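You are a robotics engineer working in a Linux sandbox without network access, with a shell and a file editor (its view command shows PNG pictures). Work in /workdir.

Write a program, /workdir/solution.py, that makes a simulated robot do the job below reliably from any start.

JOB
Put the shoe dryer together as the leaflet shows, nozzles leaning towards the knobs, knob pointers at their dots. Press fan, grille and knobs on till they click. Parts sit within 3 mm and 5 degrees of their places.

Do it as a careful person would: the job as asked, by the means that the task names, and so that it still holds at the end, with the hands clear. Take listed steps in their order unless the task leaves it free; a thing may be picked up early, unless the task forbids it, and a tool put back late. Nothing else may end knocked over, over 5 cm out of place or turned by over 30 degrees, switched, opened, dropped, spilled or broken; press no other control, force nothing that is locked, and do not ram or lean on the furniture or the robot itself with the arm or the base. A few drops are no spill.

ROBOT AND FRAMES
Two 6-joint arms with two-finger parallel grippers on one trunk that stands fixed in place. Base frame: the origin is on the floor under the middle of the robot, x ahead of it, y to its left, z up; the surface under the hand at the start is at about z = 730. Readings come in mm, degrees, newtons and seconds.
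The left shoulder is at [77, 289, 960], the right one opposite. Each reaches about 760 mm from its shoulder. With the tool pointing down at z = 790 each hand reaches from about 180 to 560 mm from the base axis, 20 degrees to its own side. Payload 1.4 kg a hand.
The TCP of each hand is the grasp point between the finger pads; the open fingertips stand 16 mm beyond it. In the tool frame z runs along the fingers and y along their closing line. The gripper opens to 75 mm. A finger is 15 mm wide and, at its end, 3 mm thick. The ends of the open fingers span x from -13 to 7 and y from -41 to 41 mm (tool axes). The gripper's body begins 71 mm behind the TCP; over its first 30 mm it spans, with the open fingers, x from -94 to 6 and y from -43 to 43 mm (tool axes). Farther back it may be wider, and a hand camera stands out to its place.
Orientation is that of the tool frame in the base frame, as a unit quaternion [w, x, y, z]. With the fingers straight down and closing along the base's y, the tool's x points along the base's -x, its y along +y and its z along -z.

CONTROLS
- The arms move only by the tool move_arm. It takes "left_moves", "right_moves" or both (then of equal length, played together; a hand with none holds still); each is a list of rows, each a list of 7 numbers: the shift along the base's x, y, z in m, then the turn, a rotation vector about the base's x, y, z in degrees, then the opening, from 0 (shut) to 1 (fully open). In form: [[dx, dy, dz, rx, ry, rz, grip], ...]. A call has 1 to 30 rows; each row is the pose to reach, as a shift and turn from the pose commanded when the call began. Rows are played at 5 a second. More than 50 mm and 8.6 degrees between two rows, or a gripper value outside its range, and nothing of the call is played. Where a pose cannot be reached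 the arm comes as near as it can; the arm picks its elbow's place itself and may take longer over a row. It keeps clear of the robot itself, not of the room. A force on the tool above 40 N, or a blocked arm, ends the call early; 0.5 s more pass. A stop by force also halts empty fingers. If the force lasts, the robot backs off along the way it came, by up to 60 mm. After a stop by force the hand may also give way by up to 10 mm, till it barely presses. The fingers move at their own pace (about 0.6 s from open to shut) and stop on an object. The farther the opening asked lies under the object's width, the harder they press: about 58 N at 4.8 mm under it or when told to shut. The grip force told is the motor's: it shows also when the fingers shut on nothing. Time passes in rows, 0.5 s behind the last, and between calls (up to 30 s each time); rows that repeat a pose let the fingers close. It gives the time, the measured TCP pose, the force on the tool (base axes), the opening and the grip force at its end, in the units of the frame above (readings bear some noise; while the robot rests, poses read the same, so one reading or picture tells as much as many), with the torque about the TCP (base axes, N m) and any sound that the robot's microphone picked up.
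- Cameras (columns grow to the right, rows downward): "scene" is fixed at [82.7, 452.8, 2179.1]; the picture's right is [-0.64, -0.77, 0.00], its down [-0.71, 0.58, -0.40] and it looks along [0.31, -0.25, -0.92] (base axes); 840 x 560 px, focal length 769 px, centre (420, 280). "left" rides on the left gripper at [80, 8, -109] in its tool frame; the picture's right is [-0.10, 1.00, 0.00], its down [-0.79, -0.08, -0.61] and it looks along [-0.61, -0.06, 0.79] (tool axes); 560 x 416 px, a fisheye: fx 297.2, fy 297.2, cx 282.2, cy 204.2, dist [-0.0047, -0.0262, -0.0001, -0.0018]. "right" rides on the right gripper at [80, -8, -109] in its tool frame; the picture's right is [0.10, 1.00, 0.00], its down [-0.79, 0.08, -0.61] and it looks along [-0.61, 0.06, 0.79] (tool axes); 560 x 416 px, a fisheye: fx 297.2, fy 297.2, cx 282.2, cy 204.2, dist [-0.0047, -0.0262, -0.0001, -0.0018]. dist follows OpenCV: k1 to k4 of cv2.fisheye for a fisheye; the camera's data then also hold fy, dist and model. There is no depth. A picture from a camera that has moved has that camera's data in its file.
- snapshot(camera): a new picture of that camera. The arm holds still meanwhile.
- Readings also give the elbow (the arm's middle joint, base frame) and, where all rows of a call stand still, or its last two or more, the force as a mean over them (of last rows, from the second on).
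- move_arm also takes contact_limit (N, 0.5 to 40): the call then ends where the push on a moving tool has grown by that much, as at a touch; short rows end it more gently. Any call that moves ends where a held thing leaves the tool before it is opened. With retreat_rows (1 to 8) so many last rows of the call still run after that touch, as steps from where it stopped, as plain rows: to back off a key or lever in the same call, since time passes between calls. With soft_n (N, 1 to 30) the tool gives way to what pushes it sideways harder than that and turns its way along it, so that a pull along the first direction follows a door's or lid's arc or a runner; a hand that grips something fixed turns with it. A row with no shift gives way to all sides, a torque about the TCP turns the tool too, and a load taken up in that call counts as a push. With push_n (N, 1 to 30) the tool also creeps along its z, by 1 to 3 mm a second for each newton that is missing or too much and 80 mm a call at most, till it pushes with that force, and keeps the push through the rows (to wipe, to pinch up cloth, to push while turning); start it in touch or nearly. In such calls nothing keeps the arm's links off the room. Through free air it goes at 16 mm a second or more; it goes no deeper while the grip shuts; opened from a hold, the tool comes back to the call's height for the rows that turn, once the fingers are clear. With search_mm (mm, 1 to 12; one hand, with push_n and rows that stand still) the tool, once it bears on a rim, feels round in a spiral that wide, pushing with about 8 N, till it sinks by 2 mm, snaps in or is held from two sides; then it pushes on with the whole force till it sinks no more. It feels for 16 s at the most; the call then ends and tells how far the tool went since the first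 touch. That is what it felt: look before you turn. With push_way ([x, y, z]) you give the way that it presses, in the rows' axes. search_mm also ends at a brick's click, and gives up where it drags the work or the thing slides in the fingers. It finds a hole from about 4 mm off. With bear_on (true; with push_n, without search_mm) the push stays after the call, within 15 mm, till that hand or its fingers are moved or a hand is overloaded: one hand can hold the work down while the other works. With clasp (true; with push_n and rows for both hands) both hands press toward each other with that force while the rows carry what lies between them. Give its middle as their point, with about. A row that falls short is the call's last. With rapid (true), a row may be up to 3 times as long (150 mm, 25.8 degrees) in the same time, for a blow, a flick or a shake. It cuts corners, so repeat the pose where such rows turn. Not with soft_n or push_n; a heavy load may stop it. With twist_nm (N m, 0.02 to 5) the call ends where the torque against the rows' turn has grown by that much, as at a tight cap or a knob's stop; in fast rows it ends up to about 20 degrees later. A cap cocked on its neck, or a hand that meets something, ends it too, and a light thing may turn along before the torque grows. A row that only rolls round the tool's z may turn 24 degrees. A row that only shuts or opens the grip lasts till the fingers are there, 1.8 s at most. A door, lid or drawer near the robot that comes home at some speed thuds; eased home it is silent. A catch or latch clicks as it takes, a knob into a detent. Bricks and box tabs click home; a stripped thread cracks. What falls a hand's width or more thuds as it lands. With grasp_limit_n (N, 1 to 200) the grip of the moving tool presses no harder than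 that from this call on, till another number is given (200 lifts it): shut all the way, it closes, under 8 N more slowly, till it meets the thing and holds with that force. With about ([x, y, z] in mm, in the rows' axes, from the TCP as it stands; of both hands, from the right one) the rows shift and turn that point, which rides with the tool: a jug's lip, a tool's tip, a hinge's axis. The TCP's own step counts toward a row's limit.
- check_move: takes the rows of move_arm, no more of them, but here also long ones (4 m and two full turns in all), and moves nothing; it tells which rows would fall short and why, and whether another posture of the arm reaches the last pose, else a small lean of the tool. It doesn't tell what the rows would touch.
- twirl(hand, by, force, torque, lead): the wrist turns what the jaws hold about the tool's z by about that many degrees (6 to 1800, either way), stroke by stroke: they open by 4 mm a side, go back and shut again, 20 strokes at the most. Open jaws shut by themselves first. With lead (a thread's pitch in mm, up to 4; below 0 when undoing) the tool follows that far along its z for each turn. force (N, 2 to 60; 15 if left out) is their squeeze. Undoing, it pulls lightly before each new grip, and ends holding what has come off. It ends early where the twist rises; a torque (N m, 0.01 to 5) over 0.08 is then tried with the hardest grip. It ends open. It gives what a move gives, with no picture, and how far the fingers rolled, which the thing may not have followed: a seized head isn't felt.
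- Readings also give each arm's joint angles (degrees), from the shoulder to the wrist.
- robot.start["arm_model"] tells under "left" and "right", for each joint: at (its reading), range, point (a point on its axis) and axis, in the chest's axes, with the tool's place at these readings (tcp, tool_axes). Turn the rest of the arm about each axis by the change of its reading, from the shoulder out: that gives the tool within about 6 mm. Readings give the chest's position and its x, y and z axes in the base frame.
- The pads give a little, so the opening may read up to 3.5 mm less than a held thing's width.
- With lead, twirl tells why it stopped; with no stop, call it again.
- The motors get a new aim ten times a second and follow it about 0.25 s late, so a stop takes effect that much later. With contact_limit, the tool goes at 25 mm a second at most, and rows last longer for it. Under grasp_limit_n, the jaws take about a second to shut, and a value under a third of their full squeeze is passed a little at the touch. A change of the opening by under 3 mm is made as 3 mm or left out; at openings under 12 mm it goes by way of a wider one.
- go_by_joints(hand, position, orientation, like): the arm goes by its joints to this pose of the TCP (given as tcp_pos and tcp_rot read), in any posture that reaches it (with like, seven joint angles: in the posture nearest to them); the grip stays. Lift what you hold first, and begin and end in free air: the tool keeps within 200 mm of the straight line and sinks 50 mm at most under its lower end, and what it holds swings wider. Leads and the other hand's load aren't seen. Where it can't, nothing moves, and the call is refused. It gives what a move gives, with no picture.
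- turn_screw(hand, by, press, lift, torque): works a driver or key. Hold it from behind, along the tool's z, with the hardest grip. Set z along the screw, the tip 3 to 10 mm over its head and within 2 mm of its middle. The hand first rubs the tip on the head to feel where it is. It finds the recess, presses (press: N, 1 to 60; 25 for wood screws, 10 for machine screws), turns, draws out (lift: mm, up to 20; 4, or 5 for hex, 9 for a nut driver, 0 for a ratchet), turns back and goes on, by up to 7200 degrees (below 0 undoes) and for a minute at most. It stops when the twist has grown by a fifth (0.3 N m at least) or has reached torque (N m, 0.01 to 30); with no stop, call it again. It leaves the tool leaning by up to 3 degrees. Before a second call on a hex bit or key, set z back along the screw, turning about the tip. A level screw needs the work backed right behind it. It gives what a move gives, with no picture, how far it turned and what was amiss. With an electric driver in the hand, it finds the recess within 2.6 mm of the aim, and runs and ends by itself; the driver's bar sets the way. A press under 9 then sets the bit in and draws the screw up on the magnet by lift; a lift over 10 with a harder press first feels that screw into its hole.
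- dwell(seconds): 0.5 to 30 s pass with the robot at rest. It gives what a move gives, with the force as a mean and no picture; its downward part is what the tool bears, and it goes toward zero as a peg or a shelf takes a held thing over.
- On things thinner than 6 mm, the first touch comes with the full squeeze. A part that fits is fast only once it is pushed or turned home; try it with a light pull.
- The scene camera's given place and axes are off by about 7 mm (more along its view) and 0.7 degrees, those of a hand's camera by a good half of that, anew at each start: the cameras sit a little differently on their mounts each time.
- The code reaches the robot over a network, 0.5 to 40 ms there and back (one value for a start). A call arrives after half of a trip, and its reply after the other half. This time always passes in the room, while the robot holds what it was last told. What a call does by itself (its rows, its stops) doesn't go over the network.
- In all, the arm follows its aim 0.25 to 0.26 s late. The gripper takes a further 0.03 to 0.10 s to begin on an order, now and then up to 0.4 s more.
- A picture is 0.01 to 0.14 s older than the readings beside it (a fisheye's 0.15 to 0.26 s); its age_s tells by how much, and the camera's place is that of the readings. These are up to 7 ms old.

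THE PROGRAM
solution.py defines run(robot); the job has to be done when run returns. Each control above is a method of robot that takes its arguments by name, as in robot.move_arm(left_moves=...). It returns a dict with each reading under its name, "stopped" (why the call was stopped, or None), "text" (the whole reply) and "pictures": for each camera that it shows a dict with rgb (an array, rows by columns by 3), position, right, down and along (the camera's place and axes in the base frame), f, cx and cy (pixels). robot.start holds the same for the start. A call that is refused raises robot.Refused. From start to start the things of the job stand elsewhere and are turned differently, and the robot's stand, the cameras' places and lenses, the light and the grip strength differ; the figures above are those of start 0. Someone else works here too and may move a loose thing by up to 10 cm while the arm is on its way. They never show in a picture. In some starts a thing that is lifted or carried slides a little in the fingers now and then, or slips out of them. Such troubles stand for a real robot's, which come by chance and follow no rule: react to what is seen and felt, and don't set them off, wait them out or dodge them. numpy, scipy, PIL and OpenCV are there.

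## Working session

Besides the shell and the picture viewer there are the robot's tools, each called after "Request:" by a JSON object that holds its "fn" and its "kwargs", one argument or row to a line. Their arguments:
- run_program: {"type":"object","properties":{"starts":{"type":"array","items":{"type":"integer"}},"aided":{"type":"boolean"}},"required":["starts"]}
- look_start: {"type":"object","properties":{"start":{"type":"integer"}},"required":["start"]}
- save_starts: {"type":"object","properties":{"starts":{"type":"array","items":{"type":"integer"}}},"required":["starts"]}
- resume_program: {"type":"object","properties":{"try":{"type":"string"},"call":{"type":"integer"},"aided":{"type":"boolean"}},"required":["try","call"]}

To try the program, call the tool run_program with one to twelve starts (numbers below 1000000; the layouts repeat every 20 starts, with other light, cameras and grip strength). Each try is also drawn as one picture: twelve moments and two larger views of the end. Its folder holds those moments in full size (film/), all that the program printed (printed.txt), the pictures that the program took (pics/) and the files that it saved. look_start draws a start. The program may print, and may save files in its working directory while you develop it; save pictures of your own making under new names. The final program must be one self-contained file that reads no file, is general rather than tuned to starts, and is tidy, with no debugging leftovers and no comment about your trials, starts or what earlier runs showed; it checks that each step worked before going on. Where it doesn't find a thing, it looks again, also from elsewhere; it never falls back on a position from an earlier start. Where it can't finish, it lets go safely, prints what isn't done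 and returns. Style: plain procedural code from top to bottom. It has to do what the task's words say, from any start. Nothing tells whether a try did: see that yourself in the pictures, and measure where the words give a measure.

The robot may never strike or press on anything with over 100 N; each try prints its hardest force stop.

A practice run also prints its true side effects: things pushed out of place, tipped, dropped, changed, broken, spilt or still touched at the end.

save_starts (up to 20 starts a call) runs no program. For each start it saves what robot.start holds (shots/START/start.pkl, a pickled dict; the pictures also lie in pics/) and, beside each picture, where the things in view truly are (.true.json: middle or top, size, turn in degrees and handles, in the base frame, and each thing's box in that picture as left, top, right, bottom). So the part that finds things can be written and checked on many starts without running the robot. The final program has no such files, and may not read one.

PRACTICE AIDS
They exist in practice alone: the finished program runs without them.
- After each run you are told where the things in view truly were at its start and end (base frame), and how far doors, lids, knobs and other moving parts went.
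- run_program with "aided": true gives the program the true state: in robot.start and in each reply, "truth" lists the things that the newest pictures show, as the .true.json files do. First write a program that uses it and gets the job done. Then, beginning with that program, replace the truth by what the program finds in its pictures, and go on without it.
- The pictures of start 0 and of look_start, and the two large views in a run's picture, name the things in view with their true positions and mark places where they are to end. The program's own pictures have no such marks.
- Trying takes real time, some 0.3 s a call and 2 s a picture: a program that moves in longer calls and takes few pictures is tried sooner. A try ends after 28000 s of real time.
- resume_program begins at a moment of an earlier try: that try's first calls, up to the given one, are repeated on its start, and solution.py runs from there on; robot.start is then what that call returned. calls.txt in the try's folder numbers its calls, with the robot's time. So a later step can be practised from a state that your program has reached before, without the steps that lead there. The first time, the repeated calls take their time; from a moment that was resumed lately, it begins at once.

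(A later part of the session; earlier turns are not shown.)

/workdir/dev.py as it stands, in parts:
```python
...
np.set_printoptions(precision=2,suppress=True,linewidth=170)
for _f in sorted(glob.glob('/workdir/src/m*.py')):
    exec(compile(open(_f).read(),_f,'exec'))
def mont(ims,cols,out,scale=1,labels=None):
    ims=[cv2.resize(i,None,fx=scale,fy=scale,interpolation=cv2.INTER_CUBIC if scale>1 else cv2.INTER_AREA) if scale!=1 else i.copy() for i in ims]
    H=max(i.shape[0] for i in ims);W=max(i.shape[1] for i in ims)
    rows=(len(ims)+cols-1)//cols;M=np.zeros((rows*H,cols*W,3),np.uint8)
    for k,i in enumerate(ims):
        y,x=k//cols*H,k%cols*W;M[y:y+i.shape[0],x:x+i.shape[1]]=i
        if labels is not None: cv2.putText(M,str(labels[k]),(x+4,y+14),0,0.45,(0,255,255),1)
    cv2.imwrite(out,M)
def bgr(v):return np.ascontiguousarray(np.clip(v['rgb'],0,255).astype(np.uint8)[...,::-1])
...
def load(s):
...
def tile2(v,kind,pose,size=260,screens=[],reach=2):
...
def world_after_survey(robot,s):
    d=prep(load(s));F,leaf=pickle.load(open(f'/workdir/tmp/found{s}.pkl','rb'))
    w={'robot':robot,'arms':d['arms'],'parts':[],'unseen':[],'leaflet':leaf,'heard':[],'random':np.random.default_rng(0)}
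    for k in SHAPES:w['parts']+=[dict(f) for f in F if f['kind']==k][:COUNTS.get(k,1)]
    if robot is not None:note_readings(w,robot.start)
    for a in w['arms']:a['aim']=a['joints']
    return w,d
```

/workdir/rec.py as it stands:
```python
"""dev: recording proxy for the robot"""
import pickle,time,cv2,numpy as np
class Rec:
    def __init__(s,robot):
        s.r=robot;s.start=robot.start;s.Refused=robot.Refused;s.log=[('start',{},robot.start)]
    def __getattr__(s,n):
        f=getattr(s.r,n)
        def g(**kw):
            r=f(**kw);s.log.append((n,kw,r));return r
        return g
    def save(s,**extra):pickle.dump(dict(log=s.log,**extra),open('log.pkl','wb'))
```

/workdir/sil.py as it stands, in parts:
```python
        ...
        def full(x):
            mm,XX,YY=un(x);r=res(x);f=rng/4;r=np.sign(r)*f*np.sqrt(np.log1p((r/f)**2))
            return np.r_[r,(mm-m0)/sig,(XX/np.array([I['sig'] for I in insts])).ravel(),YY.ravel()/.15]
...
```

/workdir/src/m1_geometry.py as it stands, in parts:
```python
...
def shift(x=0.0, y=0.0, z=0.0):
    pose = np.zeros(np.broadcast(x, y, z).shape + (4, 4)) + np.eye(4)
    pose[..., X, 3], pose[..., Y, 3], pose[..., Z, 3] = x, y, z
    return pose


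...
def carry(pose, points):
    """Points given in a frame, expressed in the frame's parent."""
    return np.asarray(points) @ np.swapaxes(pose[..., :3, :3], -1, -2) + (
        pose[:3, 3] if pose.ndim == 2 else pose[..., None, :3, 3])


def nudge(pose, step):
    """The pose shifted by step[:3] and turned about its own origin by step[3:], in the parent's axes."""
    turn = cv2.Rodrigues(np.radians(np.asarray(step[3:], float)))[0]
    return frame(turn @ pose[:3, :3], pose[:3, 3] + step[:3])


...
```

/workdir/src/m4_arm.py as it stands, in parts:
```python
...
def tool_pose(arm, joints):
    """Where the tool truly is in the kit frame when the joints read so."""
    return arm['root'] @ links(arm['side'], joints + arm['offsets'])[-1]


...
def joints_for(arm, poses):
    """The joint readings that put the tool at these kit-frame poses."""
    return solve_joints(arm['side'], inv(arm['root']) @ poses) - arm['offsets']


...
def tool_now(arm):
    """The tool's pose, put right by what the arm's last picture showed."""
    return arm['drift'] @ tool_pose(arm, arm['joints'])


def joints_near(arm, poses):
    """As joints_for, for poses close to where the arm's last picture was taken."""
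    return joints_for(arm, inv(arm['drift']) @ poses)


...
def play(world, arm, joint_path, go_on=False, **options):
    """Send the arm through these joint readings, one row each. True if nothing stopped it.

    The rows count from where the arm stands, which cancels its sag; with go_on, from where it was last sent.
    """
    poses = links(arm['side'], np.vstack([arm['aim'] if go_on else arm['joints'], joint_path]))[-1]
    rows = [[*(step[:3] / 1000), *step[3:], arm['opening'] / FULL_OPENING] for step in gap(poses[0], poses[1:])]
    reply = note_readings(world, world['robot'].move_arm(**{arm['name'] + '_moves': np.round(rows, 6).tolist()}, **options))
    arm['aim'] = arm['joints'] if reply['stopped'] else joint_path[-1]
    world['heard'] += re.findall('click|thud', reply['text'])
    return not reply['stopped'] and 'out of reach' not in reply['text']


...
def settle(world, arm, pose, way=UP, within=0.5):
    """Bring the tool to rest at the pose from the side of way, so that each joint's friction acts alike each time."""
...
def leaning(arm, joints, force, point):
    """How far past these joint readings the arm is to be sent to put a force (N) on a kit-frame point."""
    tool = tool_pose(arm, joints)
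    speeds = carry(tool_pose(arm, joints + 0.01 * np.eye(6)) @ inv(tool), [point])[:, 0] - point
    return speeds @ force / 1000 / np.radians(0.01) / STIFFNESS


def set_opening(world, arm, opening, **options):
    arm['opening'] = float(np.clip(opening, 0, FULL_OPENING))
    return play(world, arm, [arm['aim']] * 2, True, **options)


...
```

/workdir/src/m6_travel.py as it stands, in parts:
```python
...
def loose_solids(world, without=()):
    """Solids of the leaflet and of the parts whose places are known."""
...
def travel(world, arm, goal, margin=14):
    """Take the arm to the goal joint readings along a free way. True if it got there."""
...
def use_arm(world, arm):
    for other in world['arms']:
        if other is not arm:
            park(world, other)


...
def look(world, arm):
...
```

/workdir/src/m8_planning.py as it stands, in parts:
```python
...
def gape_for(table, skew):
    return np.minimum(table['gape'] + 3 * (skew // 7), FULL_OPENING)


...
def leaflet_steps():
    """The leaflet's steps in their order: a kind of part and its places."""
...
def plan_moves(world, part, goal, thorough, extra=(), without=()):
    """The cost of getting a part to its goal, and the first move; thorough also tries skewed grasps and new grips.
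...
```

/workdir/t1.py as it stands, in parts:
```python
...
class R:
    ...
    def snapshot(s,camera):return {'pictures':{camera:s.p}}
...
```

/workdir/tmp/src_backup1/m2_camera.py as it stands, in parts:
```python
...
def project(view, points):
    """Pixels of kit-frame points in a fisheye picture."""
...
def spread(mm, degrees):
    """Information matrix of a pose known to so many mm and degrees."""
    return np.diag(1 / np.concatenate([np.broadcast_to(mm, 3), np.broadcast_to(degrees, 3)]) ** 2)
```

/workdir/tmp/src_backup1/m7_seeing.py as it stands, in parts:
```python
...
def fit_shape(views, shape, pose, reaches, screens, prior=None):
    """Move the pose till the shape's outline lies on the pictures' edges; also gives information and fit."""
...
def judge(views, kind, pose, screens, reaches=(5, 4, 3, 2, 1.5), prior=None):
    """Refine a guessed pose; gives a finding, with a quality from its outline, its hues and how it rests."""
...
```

```bash
cd /workdir && cat > src/m9_handling.py <<'EOF'
# ---------------------------------------------------------------- taking and putting

HOVER = 4
HOLDING = 2.5, 0.8, 2.5, 1.2, 4, 1.2


def note(*words):  # DBG
    pass  # DBG


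def straight(world, arm, pose, step=12.0, go_on=False):
    """Move the tool along a straight line, so many mm a row."""
    start = arm['drift'] @ tool_pose(arm, arm['aim'] if go_on else arm['joints'])
    way = gap(start, pose)
    count = int(max(norm(way[:3]) / step, norm(way[3:]) / 3)) + 1
    shares = np.append(np.arange(1, count + 1) / count, 1)[-30:]
    path = joints_near(arm, np.array([nudge(start, way * share) for share in shares]))
    return np.isfinite(path).all() and play(world, arm, path, go_on)


def check_part(world, arm, part):
    """Look at a loose part and refine its pose. False if it is not where it was thought to be."""
    view = look(world, arm)
    prior = inv(inv(part['information'] + spread(10, 15)) + inv(spread(1, 1.5)))
    finding = judge([view], part['kind'], part['pose'], FIXTURES + loose_solids(world, [part]), (4, 3, 2, 1.5), prior)
    note('check', view, part['kind'], finding['pose'], gap(part['pose'], finding['pose']), finding['fit'], finding['quality'])  # DBG
    if finding['quality'] < 0.3:
        return False
    part.update(pose=finding['pose'], information=finding['information'] + prior)
    return True


def check_load(world, arm):
    """Look at the part in the fingers and refine how it is held. False if it doesn't show there."""
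    view, part = look(world, arm), arm['held']
    tool, shape = view['pose'] @ inv(arm['mount']), SHAPES[part['kind']]
    lever = np.eye(6)
    lever[:3, 3:] = np.radians(np.cross(np.eye(3), carry(arm['in hand'], shape['middle']) - PAD[:3, 3])).T
    lever = np.kron(np.eye(2), tool[:3, :3]) @ lever
    prior = inv(lever @ np.diag(np.square(HOLDING)) @ lever.T)
    pose, _, fit = fit_shape([view], shape, tool @ arm['in hand'], (5, 4, 3, 2, 1.5, 1.5), FIXTURES + loose_solids(world, [part]), prior)
    note('load', view, part['kind'], pose, gap(arm['in hand'], inv(tool) @ pose), fit, arm['drift'][:3, 3])  # DBG
    if fit < 0.3:
        return False
    arm['in hand'], part['pose'] = inv(tool) @ pose, pose
    return True


def take(world, move):
    """Pick a part up. True if it is in the fingers."""
    arm, part, (skew, skewing) = move['arm'], move['part'], move['skew']
    table = GRASPS[part['kind']]
    grasp, width = table['poses'][move['grasp']], table['width'][move['grasp']]
    use_arm(world, arm)
    set_opening(world, arm, gape_for(table, skew)[move['grasp']])
    if not travel(world, arm, joints_for(arm, part['pose'] @ grasp @ skewing @ shift(z=-BACK_OFF))):
        return False
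    if not check_part(world, arm, part):
        return False
    tool = part['pose'] @ grasp @ skewing
    if not (straight(world, arm, tool @ shift(z=-9)) and settle(world, arm, tool, -tool[:3, Z], 0.8)):
        return False
    x, _, z, _, pitch, _ = gap(PAD, inv(tool_now(arm)) @ tool @ PAD)
    set_opening(world, arm, 0)
    note('shut', None, part['kind'], None, arm['width'], width, [x, z, pitch], arm['force'])  # DBG
    if abs(arm['width'] - width + 1.5) > 5:
        set_opening(world, arm, gape_for(table, skew)[move['grasp']])
        straight(world, arm, tool @ shift(z=-BACK_OFF))
        return False
    arm['held'], arm['in hand'] = part, PAD @ shift(x, 0, z) @ rot(Y, pitch) @ inv(PAD) @ inv(grasp)
    straight(world, arm, shift(z=LIFT) @ tool, 7)
    return check_load(world, arm)


def press(world, arm, forces, point):
    """Bear down on a point with these forces in turn, one row each, from where the arm stands unloaded."""
    path = [arm['unloaded'] + leaning(arm, arm['unloaded'], -force * UP, point) for force in forces]
    return play(world, arm, path, True)


def let_go(world, arm, gape):
    """Open the fingers and draw the hand back."""
    set_opening(world, arm, gape)
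    arm['held'] = None
    return straight(world, arm, tool_now(arm) @ shift(z=-BACK_OFF), 9)


def height_of_load(arm):
    return (tool_now(arm) @ arm['in hand'])[Z, 3]


def put(world, move):
    """Bring the held part to its place and let it go there. True if it went all the way in."""
    arm, part, goal = move['arm'], move['part'], move['to']
    above = shift(z=goal['depth'] + HOVER) @ goal['pose']
    if not travel(world, arm, joints_for(arm, shift(z=16) @ above @ inv(arm['in hand']))):
        return False
    for _ in range(2):
        check_load(world, arm)
        settle(world, arm, above @ inv(arm['in hand']))
    note('hover', None, part['kind'], None, gap(tool_now(arm) @ arm['in hand'], above), arm['force'])  # DBG
    for k, down in enumerate(np.arange(3, goal['depth'] + HOVER + 6, 3.)):  # DBG
        straight(world, arm, shift(z=-down) @ above @ inv(arm['in hand']), 3, True)  # DBG
        note('down', None, down - HOVER, None, gap(goal['pose'], tool_now(arm) @ arm['in hand']), arm['force'], world['heard'])  # DBG
        if arm['force'][Z] > 4:  # DBG
            break  # DBG
    arm['unloaded'] = arm['joints']
    point = (tool_now(arm) @ arm['in hand'])[:3, 3]
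    for force in (5, 10, 15, 20, 25, 10, 0) if goal['depth'] else (0,):
        press(world, arm, [force - 2.5] + [force] * 3, point)
        arm['unloaded'] = joints_near(arm, shift(z=(tool_now(arm) @ arm['in hand'])[Z, 3] + 0.15 * force - point[Z]) @ arm['drift'] @ tool_pose(arm, arm['unloaded']))
        point[Z] = (tool_now(arm) @ arm['in hand'])[Z, 3] + 0.15 * force
        note('press', None, force, None, gap(goal['pose'], tool_now(arm) @ arm['in hand']), arm['force'], world['heard'])  # DBG
    part['pose'] = goal['rest']
    let_go(world, arm, gape_for(GRASPS[part['kind']], 0)[move['grasp']])
    part['information'] = spread(3, 3)
    return check_part(world, arm, part)
EOF
cat >> dev.py <<'EOF'
LOG=[];TILES=[]
def fmt(x):
    if isinstance(x,(list,tuple,np.ndarray)) and len(x) and not isinstance(x[0],str):return '['+' '.join('%.1f'%v for v in np.ravel(x))+']'
    return '%.2f'%x if isinstance(x,(float,np.floating)) else str(x)
def note(tag,view,kind,pose,*rest):
    line=f"{tag} {fmt(kind)} "+' '.join(fmt(r) for r in rest)
    if view is not None:
        line+=f' #{len(TILES)}';TILES.append((tag,kind,pose,{k:(v.round().astype(np.uint8) if k in('rgb','open') else v) for k,v in view.items() if k not in('light','pale')}))
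    with open('notes.txt','a') as f:f.write(line+'\n')
def save_tiles():pickle.dump(TILES,open('tiles.pkl','wb'))
def full_view(v):return dict(v,rgb=v['rgb'].astype(np.float32),open=v['open'].astype(np.float32))
def truth_of(robot,origin,name,near):
    robot.snapshot(camera='scene')
EOF
cat > solution.py <<'EOF'
import sys
sys.path.insert(0,'/workdir')
from dev import *
from rec import Rec
def run(robot):
    r=Rec(robot);w,d=world_after_survey(r,5)
    try:
      for kind,places in leaflet_steps()[:6]:
        parts=[p for p in w['parts'] if p['kind']==kind]
        for pl in places[:1]:
            for th in (False,True):
                R=[plan_moves(w,p,pl,th) for p in parts];i=int(np.argmin([x[0] for x in R]));c,m=R[i]
                if c<3.5:break
            note('PLAN',None,kind,None,c,m['arm']['name'],m['skew'][0],m['last'],GRASPS[kind]['slant'][m['grasp']]*90,len(r.log))
            w['heard']=[]
            if take(w,m):put(w,m)
            else:
                note('FAILED',None,kind,None,r.log[-1][2].get('text','')[:200])
                if m['arm']['held'] is not None:put(w,m)
    finally:
        save_tiles();open('texts.txt','w').write('\n\n'.join(str(i)+' '+x[2].get('text','') for i,x in enumerate(r.log) if x[0]=='move_arm'))
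EOF
```

```text
(no output)
```

Request:
{"fn": "resume_program", "kwargs": {
  "try": "runs/011_start5",
  "call": 79,
  "aided": true
}}

```text
start 5: the program crashed; ended at 192 s after 40 calls; force stops 0; side effects: dryer fan is still touched; picture: runs/018_start5/film.png
truly, at the start (base frame, mm): long duct middle [463.0, 429.0, 792.0], turned 0.0 degrees; dryer nozzle middle [523.0, -104.0, 784.0], turned 86.0 degrees; long duct middle [313.0, 227.0, 792.0], turned -56.0 degrees; dryer nozzle middle [617.0, -242.0, 741.0], turned 105.0 degrees; long duct middle [559.0, 149.0, 781.0], turned 81.0 degrees; dryer nozzle middle [409.0, -228.0, 784.0], turned 172.0 degrees; long duct middle [331.0, 526.0, 748.0], turned -116.0 degrees; dryer nozzle middle [379.0, -299.0, 786.0], turned -90.0 degrees; short duct middle [348.0, 295.0, 780.0], turned -167.0 degrees; charcoal cartridge middle [215.0, 415.0, 763.0], turned 162.0 degrees; short duct middle [541.0, 301.0, 769.0], turned -6.0 degrees; charcoal cartridge middle [438.0, 209.0, 763.0], turned -155.0 degrees; dust filter middle [273.0, -325.0, 748.0], turned 172.0 degrees; heat knob middle [283.0, 83.0, 750.0], turned 160.0 degrees; timer knob middle [217.0, -16.0, 750.0], turned -119.0 degrees; fan wheel middle [214.0, -196.0, 753.0], turned 21.0 degrees
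truly, at the end (base frame, mm): long duct middle [463.0, 429.0, 792.0], turned 0.0 degrees; dryer nozzle middle [523.0, -104.0, 784.0], turned 86.0 degrees; long duct middle [313.0, 227.0, 792.0], turned -56.0 degrees; dryer nozzle middle [617.0, -242.0, 741.0], turned 105.0 degrees; long duct middle [559.0, 149.0, 781.0], turned 81.0 degrees; dryer nozzle middle [409.0, -228.0, 784.0], turned 172.0 degrees; long duct middle [331.0, 526.0, 748.0], turned -116.0 degrees; dryer nozzle middle [379.0, -299.0, 786.0], turned -90.0 degrees; charcoal cartridge middle [215.0, 415.0, 763.0], turned 162.0 degrees; charcoal cartridge middle [438.0, 209.0, 763.0], turned -155.0 degrees; dust filter middle [273.0, -325.0, 748.0], turned 172.0 degrees; heat knob middle [283.0, 83.0, 750.0], turned 160.0 degrees; timer knob middle [217.0, -16.0, 750.0], turned -119.0 degrees; fan wheel middle [421.0, 38.0, 784.0], turned -110.0 degrees; fan grille middle [225.0, 181.0, 754.0], turned 178.0 degrees; dryer base middle [398.0, 41.0, 775.0], turned -90.0 degrees
Traceback (most recent call last):
  File "solution.py", line 16, in run
    if take(w,m):put(w,m)
                 ~~~^^^^^
  File "/workdir/src/m9_handling.py", line 110, in put
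    press(world, arm, [force - 2.5] + [force] * 3, point)
    ~~~~~^^^^^^^^^^^^^^^^^^^^^^^^^^^^^^^^^^^^^^^^^^^^^^^^
  File "/workdir/src/m9_handling.py", line 78, in press
    return play(world, arm, path, True)
  File "/workdir/src/m4_arm.py", line 132, in play
    reply = note_readings(world, world['robot'].move_arm(**{arm['name'] + '_moves': np.round(rows, 6).tolist()}, **options))
                                 ~~~~~~~~~~~~~~~~~~~~~~~^^^^^^^^^^^^^^^^^^^^^^^^^^^^^^^^^^^^^^^^^^^^^^^^^^^^^^^^^^^^^^^^^^^
  File "/workdir/rec.py", line 9, in g
    r=f(**kw);s.log.append((n,kw,r));return r
Refused: row 1 steps farther than a row can; nothing moved
```

```bash
cd /workdir && cat runs/018*/notes.txt; cat runs/018*/printed.txt | tail
```

```text
PLAN fan wheel 2.59 left 0.00 True 5.00 1
check fan wheel [0.3 -0.6 1.4 -0.2 -0.6 1.2] 0.35 0.33 #0
shut fan wheel 14.30 15.30 [0.6 -0.8 -0.1] [0.2 0.3 0.8]
load fan wheel [2.6 -0.2 -1.2 0.0 0.5 0.1] 0.62 [0.0 0.0 0.0] #1
load fan wheel [0.1 0.0 -0.4 -0.2 1.1 -0.1] 0.62 [-0.2 -1.1 -0.1] #2
load fan wheel [0.3 -0.0 -0.3 -0.1 0.7 0.2] 0.57 [0.4 0.8 -0.4] #3
hover fan wheel [1.0 -0.5 1.4 -0.3 -0.4 -0.2] [-0.1 1.6 -1.1]
down -1.00 [-1.2 0.7 38.2 0.4 0.4 0.2] [-0.6 0.9 -0.7] []
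down 2.00 [-0.5 0.2 36.9 0.2 0.3 0.2] [0.7 1.1 -0.2] []
down 5.00 [-0.4 0.2 33.0 0.3 0.4 0.2] [0.2 -0.5 0.4] []
down 8.00 [0.0 0.6 30.1 0.3 0.4 0.2] [0.4 -0.5 -0.4] []
down 11.00 [-0.9 0.9 26.5 0.4 0.4 0.2] [-2.8 2.6 0.9] []
down 14.00 [-0.6 0.3 25.2 0.2 0.3 0.2] [0.1 0.1 0.4] []
down 17.00 [-1.0 0.8 20.2 0.4 0.4 0.2] [-0.4 0.8 0.5] []
down 20.00 [-0.4 0.4 17.8 0.3 0.4 0.2] [0.1 0.4 -0.7] []
down 23.00 [-0.3 -0.1 14.9 0.3 0.4 0.2] [-0.7 -0.2 0.6] []
down 26.00 [0.3 -0.5 13.3 0.2 0.3 0.2] [1.3 0.6 1.2] []
down 29.00 [0.9 -0.2 13.1 0.2 0.1 0.2] [0.2 -1.4 2.6] []
down 32.00 [0.9 -0.3 13.0 0.2 0.1 0.2] [1.8 -0.5 2.9] []
down 35.00 [1.4 -0.5 12.8 0.4 -0.0 0.2] [0.2 -0.7 6.4] []
press 5 [0.7 -1.1 12.5 0.4 0.3 0.4] [0.1 -0.9 6.8] []
press 10 [0.8 -1.0 11.6 0.4 0.4 0.4] [-0.0 -0.5 11.1] []
press 15 [0.2 -1.4 10.7 0.3 0.4 0.4] [0.8 -0.7 15.4] []
press 20 [-0.4 -1.8 9.9 0.4 0.6 0.4] [0.9 -0.4 21.0] []
press 25 [-0.7 -1.8 8.7 0.4 0.8 0.4] [0.7 -0.8 24.7] []
    reply = note_readings(world, world['robot'].move_arm(**{arm['name'] + '_moves': np.round(rows, 6).tolist()}, **options))
                                 ~~~~~~~~~~~~~~~~~~~~~~~^^^^^^^^^^^^^^^^^^^^^^^^^^^^^^^^^^^^^^^^^^^^^^^^^^^^^^^^^^^^^^^^^^^
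  File "/workdir/rec.py", line 9, in g
    r=f(**kw);s.log.append((n,kw,r));return r
           ~~~~~~~~~~~~^^
Refused: row 1 steps farther than a row can; nothing moved
```

```bash
cd /workdir && cat > tv.py <<'EOF'
"""tv.py run idx... : tiles of recorded fits (and raw crops with -r, full with -f)"""
from dev import *
run=glob.glob(f'runs/{sys.argv[1]}*')[0] if '/' not in sys.argv[1] else sys.argv[1];T=pickle.load(open(run+'/tiles.pkl','rb'));ims=[];lab=[]
size=int(([a[2:] for a in sys.argv if a.startswith('-s')]+[330])[0]);cols=int(([a[2:] for a in sys.argv if a.startswith('-c')]+[4])[0])
for i in [int(a) for a in sys.argv[2:] if a[0]!='-']:
    tag,kind,pose,v=T[i];v=full_view(v)
    if '-f' in sys.argv:ims.append(bgr(v));lab.append(i);continue
    ims.append(tile2(v,kind,pose,size));lab.append(f'{i} {tag}')
    if '-r' in sys.argv:
        al=project(v,carry(pose,SHAPES[kind]['inside']));c=np.clip((al.max(0)+al.min(0))/2,0,[559,415]);w=int(min((al.max(0)-al.min(0)).max(),300)*.65)+5
        ims.append(cv2.resize(cv2.getRectSubPix(bgr(v),(2*w,2*w),(float(c[0]),float(c[1]))),(size,size),interpolation=cv2.INTER_CUBIC));lab.append('')
mont(ims,cols,'tmp/v.png',labels=lab)
EOF
python3 tv.py 018 0 1 2 3 -r -s400
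```

```text
(no output)
```

View /workdir/tmp/v.png

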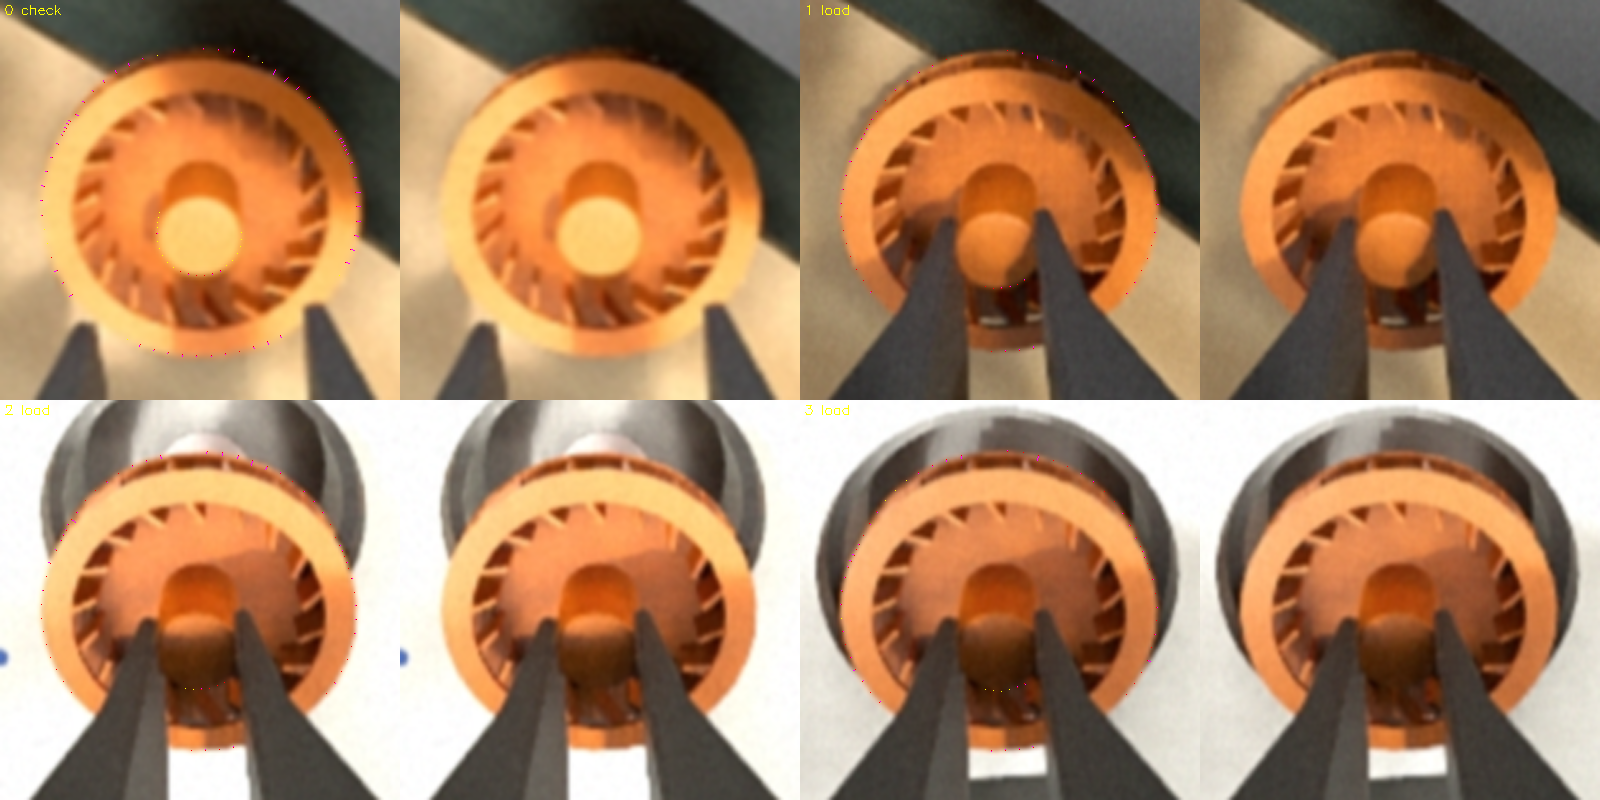

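```bash
cd /workdir && cat > exp_peck.py <<'EOF'
import sys
sys.path.insert(0,'/workdir')
import dev
from dev import *
from rec import Rec
PECKS=[]
def put2(world,move,n):
    arm, part, goal = move['arm'], move['part'], move['to'];kind=part['kind']
    above = shift(z=goal['depth'] + HOVER) @ goal['pose']
    travel(world, arm, joints_for(arm, shift(z=16) @ above @ inv(arm['in hand'])))
    for _ in range(2):
        check_load(world, arm);settle(world, arm, above @ inv(arm['in hand']))
    rim=shift(z=13 if kind=='fan wheel' else goal['depth'])@goal['pose'];H=inv(arm['in hand']);rg=np.random.default_rng(1);P=[]
    def err():return gap(rim,tool_now(arm)@arm['in hand'])
    straight(world,arm,shift(z=4)@rim@H,5)
    def peck(o,within):
        settle(world,arm,shift(*o,3.5)@rim@H,UP,within);a=err()
        straight(world,arm,shift(*o,-7)@rim@H,2.5,True);b=err();return np.r_[a,b,arm['force']]
    for k in range(n):
        r=2.8*np.sqrt(k/n);o=r*np.array([np.cos(2.4*k),np.sin(2.4*k)])
        P.append(peck(o,9));straight(world,arm,shift(*o,5)@rim@H,5,True)
    P=np.array(P);PECKS.append((kind,P));pickle.dump(PECKS,open('pecks.pkl','wb'))
    good=P[:,8]<P[:,8].min()+1.5;c=P[good,6:8].mean(0)
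    for k in range(8):
        p=peck(c,.4);note('peck',None,kind,None,p[6:])
        if p[8]<P[:,8].min()+1.5:break
        straight(world,arm,shift(*c,5)@rim@H,5,True)
    for down in np.arange(10, rim[2,3]-goal['pose'][2,3] + 12, 3.):
        if arm['force'][Z] > 3:break
        straight(world, arm, shift(*c,-down) @ rim @ H, 3, True)
        note('down', None, down, None, gap(goal['pose'], tool_now(arm) @ arm['in hand']), arm['force'], world['heard'])
    arm['unloaded'] = arm['joints'];point = (tool_now(arm) @ arm['in hand'])[:3, 3];last=3
    for force in (4,8,12,16,20,25,30,15,0):
        press(world, arm, list(np.linspace(last,force,5)[1:])+[force]*2, point);last=force
        note('press', None, force, None, gap(goal['pose'], tool_now(arm) @ arm['in hand']), arm['force'], world['heard'])
    part['pose'] = goal['rest']
    let_go(world, arm, gape_for(GRASPS[part['kind']], 0)[move['grasp']])
    part['information'] = spread(3, 3)
    check_part(world, arm, part);part['pose'] = goal['rest']
    t=world['robot'].snapshot(camera=arm['name'])['truth'];note('truth',None,kind,None,str([(x['name'],x['centre'],x['yaw'],x['tilt']) for x in (t['things'] if isinstance(t,dict) else t) if norm(np.array(x['centre'][:2])-ORG-goal['pose'][:2,3])<25]))
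ORG=np.array([399,41])
def go(robot,steps,n,w=None):
    r=Rec(robot);w,d=world_after_survey(r,5)
    try:
      for kind,places in [leaflet_steps()[k] for k in steps]:
        parts=[p for p in w['parts'] if p['kind']==kind]
        for pl in places[:1]:
            for th in (False,True):
                R=[plan_moves(w,p,pl,th) for p in parts];i=int(np.argmin([x[0] for x in R]));c,m=R[i]
                if c<3.5:break
            note('PLAN',None,kind,None,c,m['arm']['name'],m['skew'][0],m['last'],GRASPS[kind]['slant'][m['grasp']]*90,len(r.log))
            w['heard']=[]
            if not take(w,m):note('FAILED',None,kind,None,r.log[-1][2].get('text','')[:200])
            if m['arm']['held'] is not None:put2(w,m,n)
    finally:
        save_tiles();open('texts.txt','w').write('\n\n'.join(str(i)+' '+x[2].get('text','') for i,x in enumerate(r.log) if x[0]=='move_arm'))
EOF
cat > solution.py <<'EOF'
import sys
sys.path.insert(0,'/workdir')
from exp_peck import *
def run(robot):go(robot,range(9),30)
EOF
cat > t26.py <<'EOF'
from dev import *
K=pickle.load(open(glob.glob(f'runs/{sys.argv[1]}*')[0]+'/pecks.pkl','rb'));ims=[]
for kind,P in K:
    im=np.full((320,320,3),255,np.uint8)
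    for r in (1,2,3):cv2.circle(im,(160,160),40*r,(200,200,200),1)
    for p in P:
        a,b=(np.round(160+40*p[k:k+2]*[1,-1]).astype(int) for k in (0,6));t=np.clip((p[8]-P[:,8].min())/max(np.ptp(P[:,8]),3),0,1)
        col=(0,int(180*(1-t)),int(255*t));cv2.line(im,a,b,col,1);cv2.circle(im,b,4,col,-1);cv2.putText(im,'%.0f'%p[8],b+[4,0],0,.3,(0,0,0),1)
    cv2.putText(im,kind,(5,15),0,.5,(0,0,0),1);ims.append(im)
mont(ims,5,'tmp/v.png')
EOF
```

```text
(no output)
```

Request:
{"fn": "resume_program", "kwargs": {
  "try": "runs/011_start5",
  "call": 79,
  "aided": true
}}

```text
start 5: the program ran to its end; ended at 1367 s after 801 calls; force stops 0; side effects: dryer nozzle2 is still touched; picture: runs/019_start5/film.png
truly, at the start (base frame, mm): long duct middle [463.0, 429.0, 792.0], turned 0.0 degrees; dryer nozzle middle [523.0, -104.0, 784.0], turned 86.0 degrees; long duct middle [313.0, 227.0, 792.0], turned -56.0 degrees; dryer nozzle middle [617.0, -242.0, 741.0], turned 105.0 degrees; long duct middle [559.0, 149.0, 781.0], turned 81.0 degrees; dryer nozzle middle [409.0, -228.0, 784.0], turned 172.0 degrees; long duct middle [331.0, 526.0, 748.0], turned -116.0 degrees; dryer nozzle middle [379.0, -299.0, 786.0], turned -90.0 degrees; short duct middle [348.0, 295.0, 780.0], turned -167.0 degrees; charcoal cartridge middle [215.0, 415.0, 763.0], turned 162.0 degrees; short duct middle [541.0, 301.0, 769.0], turned -6.0 degrees; charcoal cartridge middle [438.0, 209.0, 763.0], turned -155.0 degrees; dust filter middle [273.0, -325.0, 748.0], turned 172.0 degrees; heat knob middle [283.0, 83.0, 750.0], turned 160.0 degrees; timer knob middle [217.0, -16.0, 750.0], turned -119.0 degrees; fan wheel middle [214.0, -196.0, 753.0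], turned 21.0 degrees
truly, at the end (base frame, mm): long duct middle [463.0, 429.0, 792.0], turned 1.0 degrees; dryer nozzle middle [523.0, -104.0, 784.0], turned 86.0 degrees; long duct middle [313.0, 227.0, 792.0], turned -56.0 degrees; dryer nozzle middle [617.0, -242.0, 741.0], turned 105.0 degrees; long duct middle [559.0, 149.0, 781.0], turned 81.0 degrees; dryer nozzle middle [409.0, -224.0, 783.0], turned 174.0 degrees; long duct middle [331.0, 526.0, 748.0], turned -116.0 degrees; dryer nozzle middle [379.0, -299.0, 786.0], turned -90.0 degrees; short duct middle [348.0, 295.0, 780.0], turned -167.0 degrees; charcoal cartridge middle [215.0, 415.0, 763.0], turned 162.0 degrees; short duct middle [604.0, 304.0, 744.0], turned 172.0 degrees; charcoal cartridge middle [416.0, 99.0, 793.0], turned -90.0 degrees; dust filter middle [420.0, 42.0, 796.0], turned 105.0 degrees; heat knob middle [342.0, 73.0, 809.0], turned 113.0 degrees; timer knob middle [342.0, 9.0, 808.0], turned 113.0 degrees; fan wheel middle [214.0, -196.0, 753.0], turned 21.0 degrees
```

```bash
cd /workdir; cat runs/019*/notes.txt | cut -c1-150; python3 t26.py 019
```

```text
PLAN fan wheel 2.59 left 0.00 True 5.00 1
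check fan wheel [0.1 -0.2 1.3 -0.0 -0.3 1.3] 0.33 0.30 #0
FAILED fan wheel taken
PLAN dust filter 1.90 right 0.00 True 15.00 6
check dust filter [0.6 0.4 -0.7 1.0 -0.4 -0.2] 0.69 0.85 #1
shut dust filter 14.30 14.98 [-0.3 0.5 -0.1] [0.3 0.0 1.2]
load dust filter [-0.6 -1.3 0.5 0.3 -0.3 0.1] 0.69 [0.4 1.0 1.0] #2
load dust filter [-0.0 -0.2 0.3 -0.1 0.1 0.2] 0.72 [-0.1 -0.5 -0.4] #3
load dust filter [0.1 -0.0 0.2 -0.0 0.1 0.1] 0.74 [-0.1 -0.5 -0.1] #4
peck dust filter [1.3 0.9 -4.2 -0.1 0.1 0.1 1.1 0.4 0.2]
down 10.00 [1.2 0.6 3.4 -0.1 0.1 0.1] [-0.6 -0.3 0.2] []
down 13.00 [0.9 0.8 0.0 -0.0 -0.0 -0.0] [0.4 -0.7 1.2] []
down 16.00 [1.3 0.5 0.1 -0.0 -0.0 0.1] [-0.3 -0.8 2.3] []
down 19.00 [1.4 0.3 -0.1 -0.0 -0.0 0.1] [-0.4 1.0 3.1] []
press 4 [0.9 0.3 0.1 -0.2 0.2 -0.0] [-1.8 -1.6 3.3] []
press 8 [1.1 -0.3 -0.8 -0.3 0.3 -0.2] [-1.7 -1.4 7.9] []
press 12 [0.3 -0.3 -1.2 -0.3 0.4 -0.0] [-1.5 -1.5 11.5] []
press 16 [-0.3 -0.5 -1.7 -0.5 0.6 -0.1] [-0.1 -0.6 15.4] []
press 20 [-0.8 -0.8 -2.5 -0.6 0.7 0.0] [-0.5 -1.1 19.5] []
press 25 [-2.7 -2.5 -4.6 -0.8 1.0 0.0] [1.3 0.3 24.0] []
press 30 [-4.3 -4.0 -8.9 -1.3 1.5 -0.1] [1.5 0.7 28.2] []
press 15 [-0.2 -0.7 -2.1 -0.2 0.4 -0.0] [1.1 1.2 15.0] []
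press 0 [1.4 0.4 -0.1 -0.2 0.3 -0.0] [1.1 1.0 0.8] []
check dust filter [0.1 0.5 0.4 -0.2 -0.0 0.0] 0.42 -0.46 #5
truth dust filter [('dust filter', [420.0, 42.0, 796.0], 105.0, 0)]
PLAN grille 1.68 left 0.00 True 10.00 140
check grille [-0.4 -0.0 -0.2 0.4 0.1 0.3] 0.64 0.44 #6
shut grille 20.40 19.80 [0.6 0.3 0.0] [0.5 -0.7 0.9]
load grille [0.4 -0.6 -0.4 0.3 0.3 0.1] 0.56 [0.0 -0.0 0.0] #7
load grille [-0.3 0.2 0.8 -0.1 -0.5 -0.0] 0.62 [-0.4 -0.4 -0.4] #8
load grille [0.0 -0.1 -0.1 0.0 0.1 -0.0] 0.64 [0.8 0.2 -0.3] #9
peck grille [2.0 0.1 -6.4 0.1 -0.2 0.0 0.3 -0.3 0.0]
down 10.00 [1.6 0.2 0.4 0.0 -0.1 0.0] [0.3 0.0 1.4] []
down 13.00 [1.6 -0.1 0.2 0.0 -0.1 0.0] [0.0 0.2 2.8] []
down 16.00 [1.5 -0.7 -0.2 -0.1 -0.2 0.0] [0.7 0.4 3.6] []
press 4 [1.7 0.3 -0.6 0.1 -0.2 0.0] [0.4 -0.2 5.9] []
press 8 [1.5 0.4 -1.7 0.5 -0.1 -0.1] [-0.7 1.2 8.3] []
press 12 [2.0 0.8 -2.4 0.6 -0.1 -0.1] [-0.2 0.5 13.4] []
press 16 [1.2 1.1 -3.3 0.6 -0.2 -0.1] [-0.3 0.2 15.8] []
press 20 [1.2 1.2 -3.9 0.7 -0.1 -0.1] [0.6 0.0 21.1] []
press 25 [0.5 2.0 -5.8 0.9 0.1 -0.2] [-1.2 1.3 23.8] []
press 30 [-2.2 3.6 -9.9 1.3 0.7 -0.1] [-0.6 0.3 27.1] []
press 15 [1.2 1.6 -4.0 0.7 -0.1 -0.1] [0.3 0.7 14.5] []
press 0 [0.7 -0.4 -1.1 0.0 -0.1 -0.1] [0.5 0.2 -0.9] []
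check grille [0.2 0.1 -1.4 -0.6 -0.4 -0.1] 0.67 0.54 #10
truth grille [('dust filter', [420.0, 42.0, 796.0], 105.0, 0)]
PLAN cartridge 1.39 left 0.00 True 15.00 273
check cartridge [-0.1 -0.1 -0.0 -0.0 0.3 -0.2] 0.43 0.59 #11
shut cartridge 10.70 11.80 [0.2 0.3 0.3] [-1.7 0.4 0.3]
load cartridge [-3.0 -0.1 1.2 -0.5 -3.9 0.4] 0.43 [0.1 0.3 0.0] #12
load cartridge [-0.0 -0.3 0.4 0.4 0.3 -0.4] 0.49 [-0.8 -0.5 0.1] #13
load cartridge [-0.0 -0.3 0.2 0.4 0.1 0.2] 0.46 [0.2 0.5 0.3] #14
peck cartridge [1.0 -0.7 -3.5 -0.1 -0.2 0.1 0.2 0.5 3.7]
press 4 [0.7 -0.6 20.2 -0.1 -0.3 -0.0] [-0.7 0.3 4.2] []
press 8 [0.0 -0.6 19.7 0.0 -0.1 -0.0] [1.1 -0.4 8.8] []
press 12 [0.2 0.4 18.9 -0.0 -0.1 0.2] [0.4 0.3 12.8] []
press 16 [-0.6 -0.6 18.4 0.0 0.1 -0.0] [0.3 0.8 15.2] []
press 20 [4.4 -0.4 14.7 -0.3 -0.7 0.4] [2.9 -0.3 16.2] []
press 25 [6.6 -0.1 11.5 -0.2 -0.9 0.5] [2.6 0.4 19.4] []
press 30 [4.6 1.6 6.0 0.6 -0.6 0.4] [1.5 -0.2 22.4] []
press 15 [8.1 -0.0 9.2 0.4 -1.3 0.4] [0.4 0.5 10.1] []
press 0 [10.0 -1.0 12.0 0.1 -1.8 0.2] [1.9 -0.5 -0.4] []
check cartridge [-1.2 -0.5 -0.3 -1.3 -0.3 -0.4] 0.43 0.14 #15
truth cartridge [('charcoal cartridge', [416.0, 99.0, 793.0], -90.0, 0)]
PLAN heat knob 2.43 right 0.00 True 10.00 398
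check heat knob [0.1 -0.1 -0.0 -0.2 0.0 0.1] 0.34 0.42 #16
shut heat knob 23.90 24.48 [-0.9 1.8 -0.1] [0.7 0.2 0.5]
load heat knob [-0.2 -0.9 1.0 0.3 -0.1 0.0] 0.28 [0.4 0.0 0.3] #17
FAILED heat knob taken
load heat knob [-0.4 -1.1 1.4 0.4 0.3 0.0] 0.48 [-0.9 0.8 -0.2] #18
load heat knob [-0.2 -0.3 0.3 0.1 -0.2 0.0] 0.50 [0.8 -1.1 -0.1] #19
peck heat knob [0.1 1.0 -2.8 0.2 -0.3 -0.1 0.4 1.3 3.1]
press 4 [-0.4 0.8 7.0 0.3 -0.4 -0.1] [1.8 1.6 5.8] []
press 8 [-0.7 0.6 6.5 -0.1 -0.1 -0.1] [-1.0 -1.9 8.6] []
press 12 [-1.1 0.3 5.9 -0.0 -0.2 -0.1] [1.0 0.8 13.8] []
press 16 [-1.5 0.1 5.4 -0.2 -0.2 0.0] [-0.6 -1.3 16.4] []
press 20 [-1.1 -0.5 4.9 -0.3 -0.3 0.0] [-0.8 -1.1 19.6] []
press 25 [-2.7 -2.0 3.2 -0.8 -0.0 -0.1] [-0.2 -0.6 25.6] []
press 30 [-4.0 -3.7 -1.8 -1.3 0.5 -0.3] [0.5 0.0 28.5] []
press 15 [-1.3 0.2 5.2 -0.2 -0.3 -0.3] [-1.0 -1.1 14.7] []
press 0 [-0.2 0.8 7.0 0.0 -0.5 -0.3] [0.1 -0.1 0.9] []
check heat knob [-0.4 -0.9 0.4 -0.4 0.6 -0.1] 0.36 0.55 #20
truth heat knob [('heat knob', [342.0, 73.0, 809.0], 113.0, 0)]
PLAN timer knob 2.83 right 0.00 True 10.00 529
check timer knob [-0.1 -0.4 0.1 -0.7 -0.3 1.1] 0.52 0.73 #21
shut timer knob 24.40 24.51 [0.2 -0.7 0.0] [0.6 0.9 0.1]
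load timer knob [-1.5 -1.1 0.2 0.3 -0.7 0.0] 0.41 [1.1 0.5 0.6] #22
load timer knob [-0.2 -0.3 0.6 0.1 -0.5 0.0] 0.43 [-0.5 0.9 0.1] #23
load timer knob [-0.1 -0.1 -0.1 0.0 0.0 0.0] 0.42 [0.9 -0.5 0.6] #24
peck timer knob [-0.8 1.6 -2.8 -0.4 0.3 -0.1 0.1 -0.3 1.8]
down 10.00 [-0.6 0.9 3.0 -0.1 0.1 -0.2] [-0.2 -0.7 1.3] []
down 13.00 [-0.6 0.9 -0.4 -0.3 0.3 -0.2] [1.1 -1.3 3.9] []
press 4 [-0.3 -0.1 -1.1 -0.7 0.2 -0.3] [-1.4 -1.4 4.1] []
press 8 [0.3 -0.9 -1.7 -0.9 0.1 -0.3] [1.0 0.2 10.1] []
press 12 [-0.0 -0.9 -2.4 -1.1 0.2 -0.3] [0.7 -0.2 12.8] []
press 16 [0.2 -2.1 -3.8 -1.4 0.2 -0.3] [0.1 -0.5 16.0] []
press 20 [-0.0 -2.3 -4.3 -1.4 0.1 -0.3] [-0.9 -0.8 20.4] []
press 25 [-2.0 -4.0 -6.0 -2.0 0.5 -0.1] [-0.4 -1.1 24.8] []
press 30 [-3.8 -5.6 -10.2 -2.5 1.0 -0.1] [0.4 -1.0 28.6] []
press 15 [-0.3 -2.1 -3.6 -1.4 0.1 -0.3] [1.4 -0.2 16.1] []
press 0 [-0.3 0.2 -1.8 -0.7 0.4 -0.5] [-0.8 -0.8 0.9] []
check timer knob [0.0 0.3 0.2 0.1 0.0 0.0] 0.33 0.55 #25
truth timer knob [('timer knob', [342.0, 9.0, 808.0], 113.0, 0)]
PLAN long duct 1.00 left 0.00 True 0.00 655
FAILED long duct time: 1146.4
left_tcp_pos: [213.4, 516.7, 1000.6]
left_tcp_rot: [0.119, -0.458, 0.879, 0.055]
left_ft_force: [-0.3, 0.7, -0.4]
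left_mean force: [-0.11, -0.41, -0.05]
left_torque: [-0.03, 0.02, -0.02]

PLAN short duct 1.03 left 0.00 True 15.00 657
check short duct [0.1 1.0 -0.2 0.7 -0.4 -0.3] 0.48 0.65 #26
shut short duct 35.10 35.60 [0.0 -0.0 0.2] [-1.9 0.0 0.1]
load short duct [-0.7 -0.5 0.0 0.3 0.8 -0.2] 0.45 [-0.5 -0.9 -0.1] #27
load short duct [-0.2 -0.3 0.6 0.3 0.5 0.0] 0.51 [-0.2 0.3 -0.0] #28
load short duct [-0.0 -0.1 0.5 0.1 0.4 -0.0] 0.48 [0.7 -0.9 1.1] #29
peck short duct [-0.4 0.2 -7.0 0.1 0.1 0.1 0.8 -0.6 0.2]
down 10.00 [-0.7 0.7 7.7 0.1 0.1 0.1] [0.7 0.0 0.9] []
down 13.00 [0.1 -0.0 5.2 0.0 0.0 0.1] [0.1 0.6 0.1] []
down 16.00 [-0.7 0.4 1.8 0.1 0.1 0.1] [0.2 0.7 0.7] []
down 19.00 [-0.3 -0.0 -1.0 0.0 0.1 0.1] [0.1 -0.4 -0.3] []
down 22.00 [0.1 -0.4 -3.9 0.0 0.1 0.1] [1.0 -0.5 0.0] []
down 25.00 [-0.2 -0.1 -6.3 0.0 0.1 0.1] [-0.2 0.5 -0.5] []
down 28.00 [-0.2 0.1 -9.6 0.0 0.0 0.1] [-1.2 0.9 -0.3] []
press 4 [-9.0 3.4 -22.1 0.9 2.4 0.4] [-1.4 0.4 -0.1] []
press 8 [-19.4 7.1 -34.5 2.0 5.1 0.3] [-1.7 0.6 -0.5] []
press 12 [-28.5 10.1 -43.3 2.7 7.2 0.2] [-0.1 -0.1 0.4] []
press 16 [-38.9 14.1 -54.1 3.6 9.7 0.3] [-1.3 0.6 0.5] []
press 20 [-51.6 18.6 -65.0 4.6 12.6 0.2] [-0.7 0.4 -0.1] []
press 25 [-54.0 18.8 -66.9 4.7 13.2 0.1] [0.9 -0.1 4.9] []
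press 30 [-55.9 19.2 -67.3 4.8 13.5 0.2] [1.5 -0.4 9.4] []
press 15 [-41.6 14.4 -57.8 3.8 10.5 0.2] [0.8 -0.5 -1.1] []
press 0 [-3.2 0.9 -17.5 0.6 1.5 0.3] [-0.3 0.0 -0.8] []
check short duct [-1.3 -1.1 -1.5 -0.1 -0.3 -0.0] 0.12 -0.47 #30
truth short duct []
PLAN nozzle 2.35 right 0.00 True 47.66 793
check nozzle [-0.2 0.9 -0.5 0.6 -0.0 -0.1] 0.23 0.32 #31
shut nozzle 21.80 17.83 [0.4 -0.5 -0.3] [0.1 0.4 0.6]
FAILED nozzle time: 1367.0
left_tcp_pos: [215.6, 519.6, 1000.5]
left_tcp_rot: [0.124, -0.458, 0.878, 0.063]
left_ft_force: [-1.4, -0.4, -0.2]
left_torque: [-0.01, -0.02, -0.03]
left_gripper_width: 51.0
left_finger_
```

View /workdir/tmp/v.png

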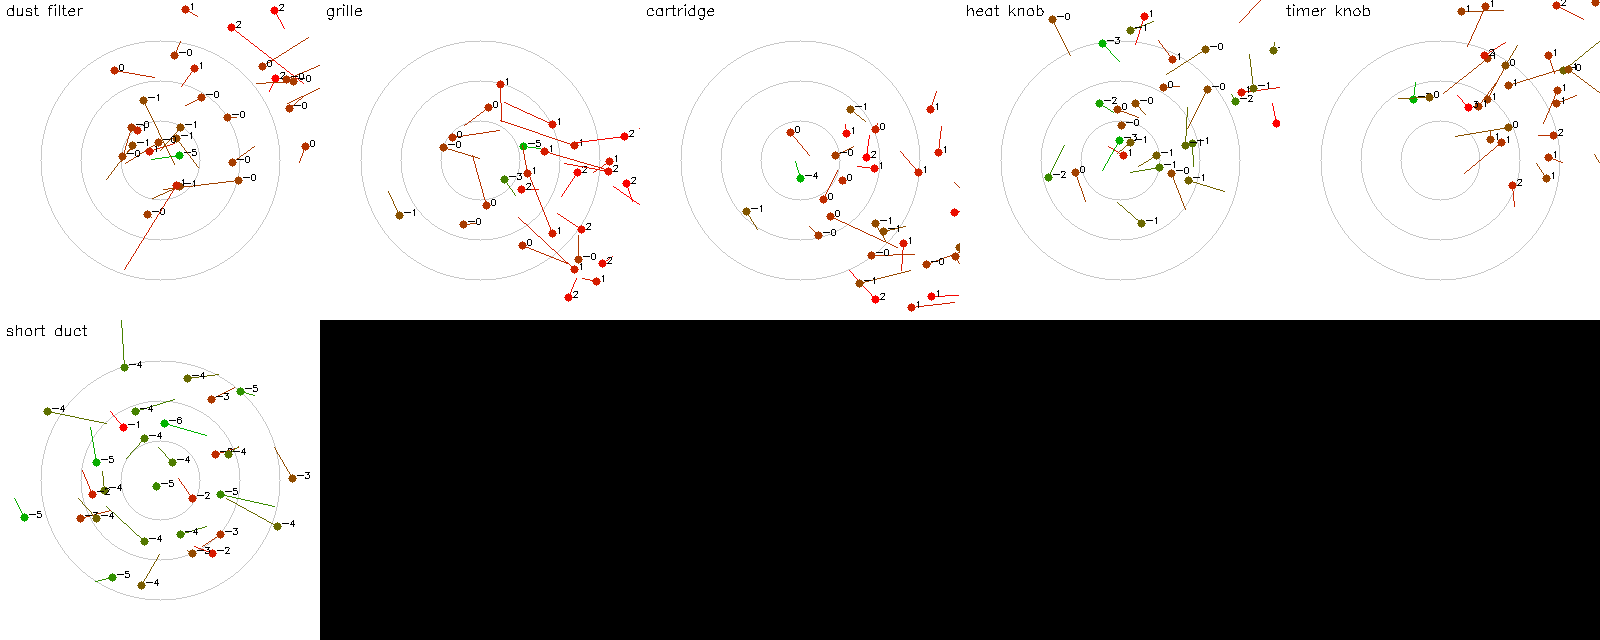

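```bash
cd /workdir && grep -v -E "^(left|right|chest|head|[0-9]+ time|$)" runs/019*/texts.txt | sort | uniq -c | head; grep -i -n -E "sound|click|hear|micro" runs/019*/texts.txt | head; python3 tv.py 019 4 5 9 10 12 14 15 16 17 19 20 25 29 31 -r -s260 -c6
```

```text
      2 heard: snap
5645:heard: snap
13692:heard: snap
```

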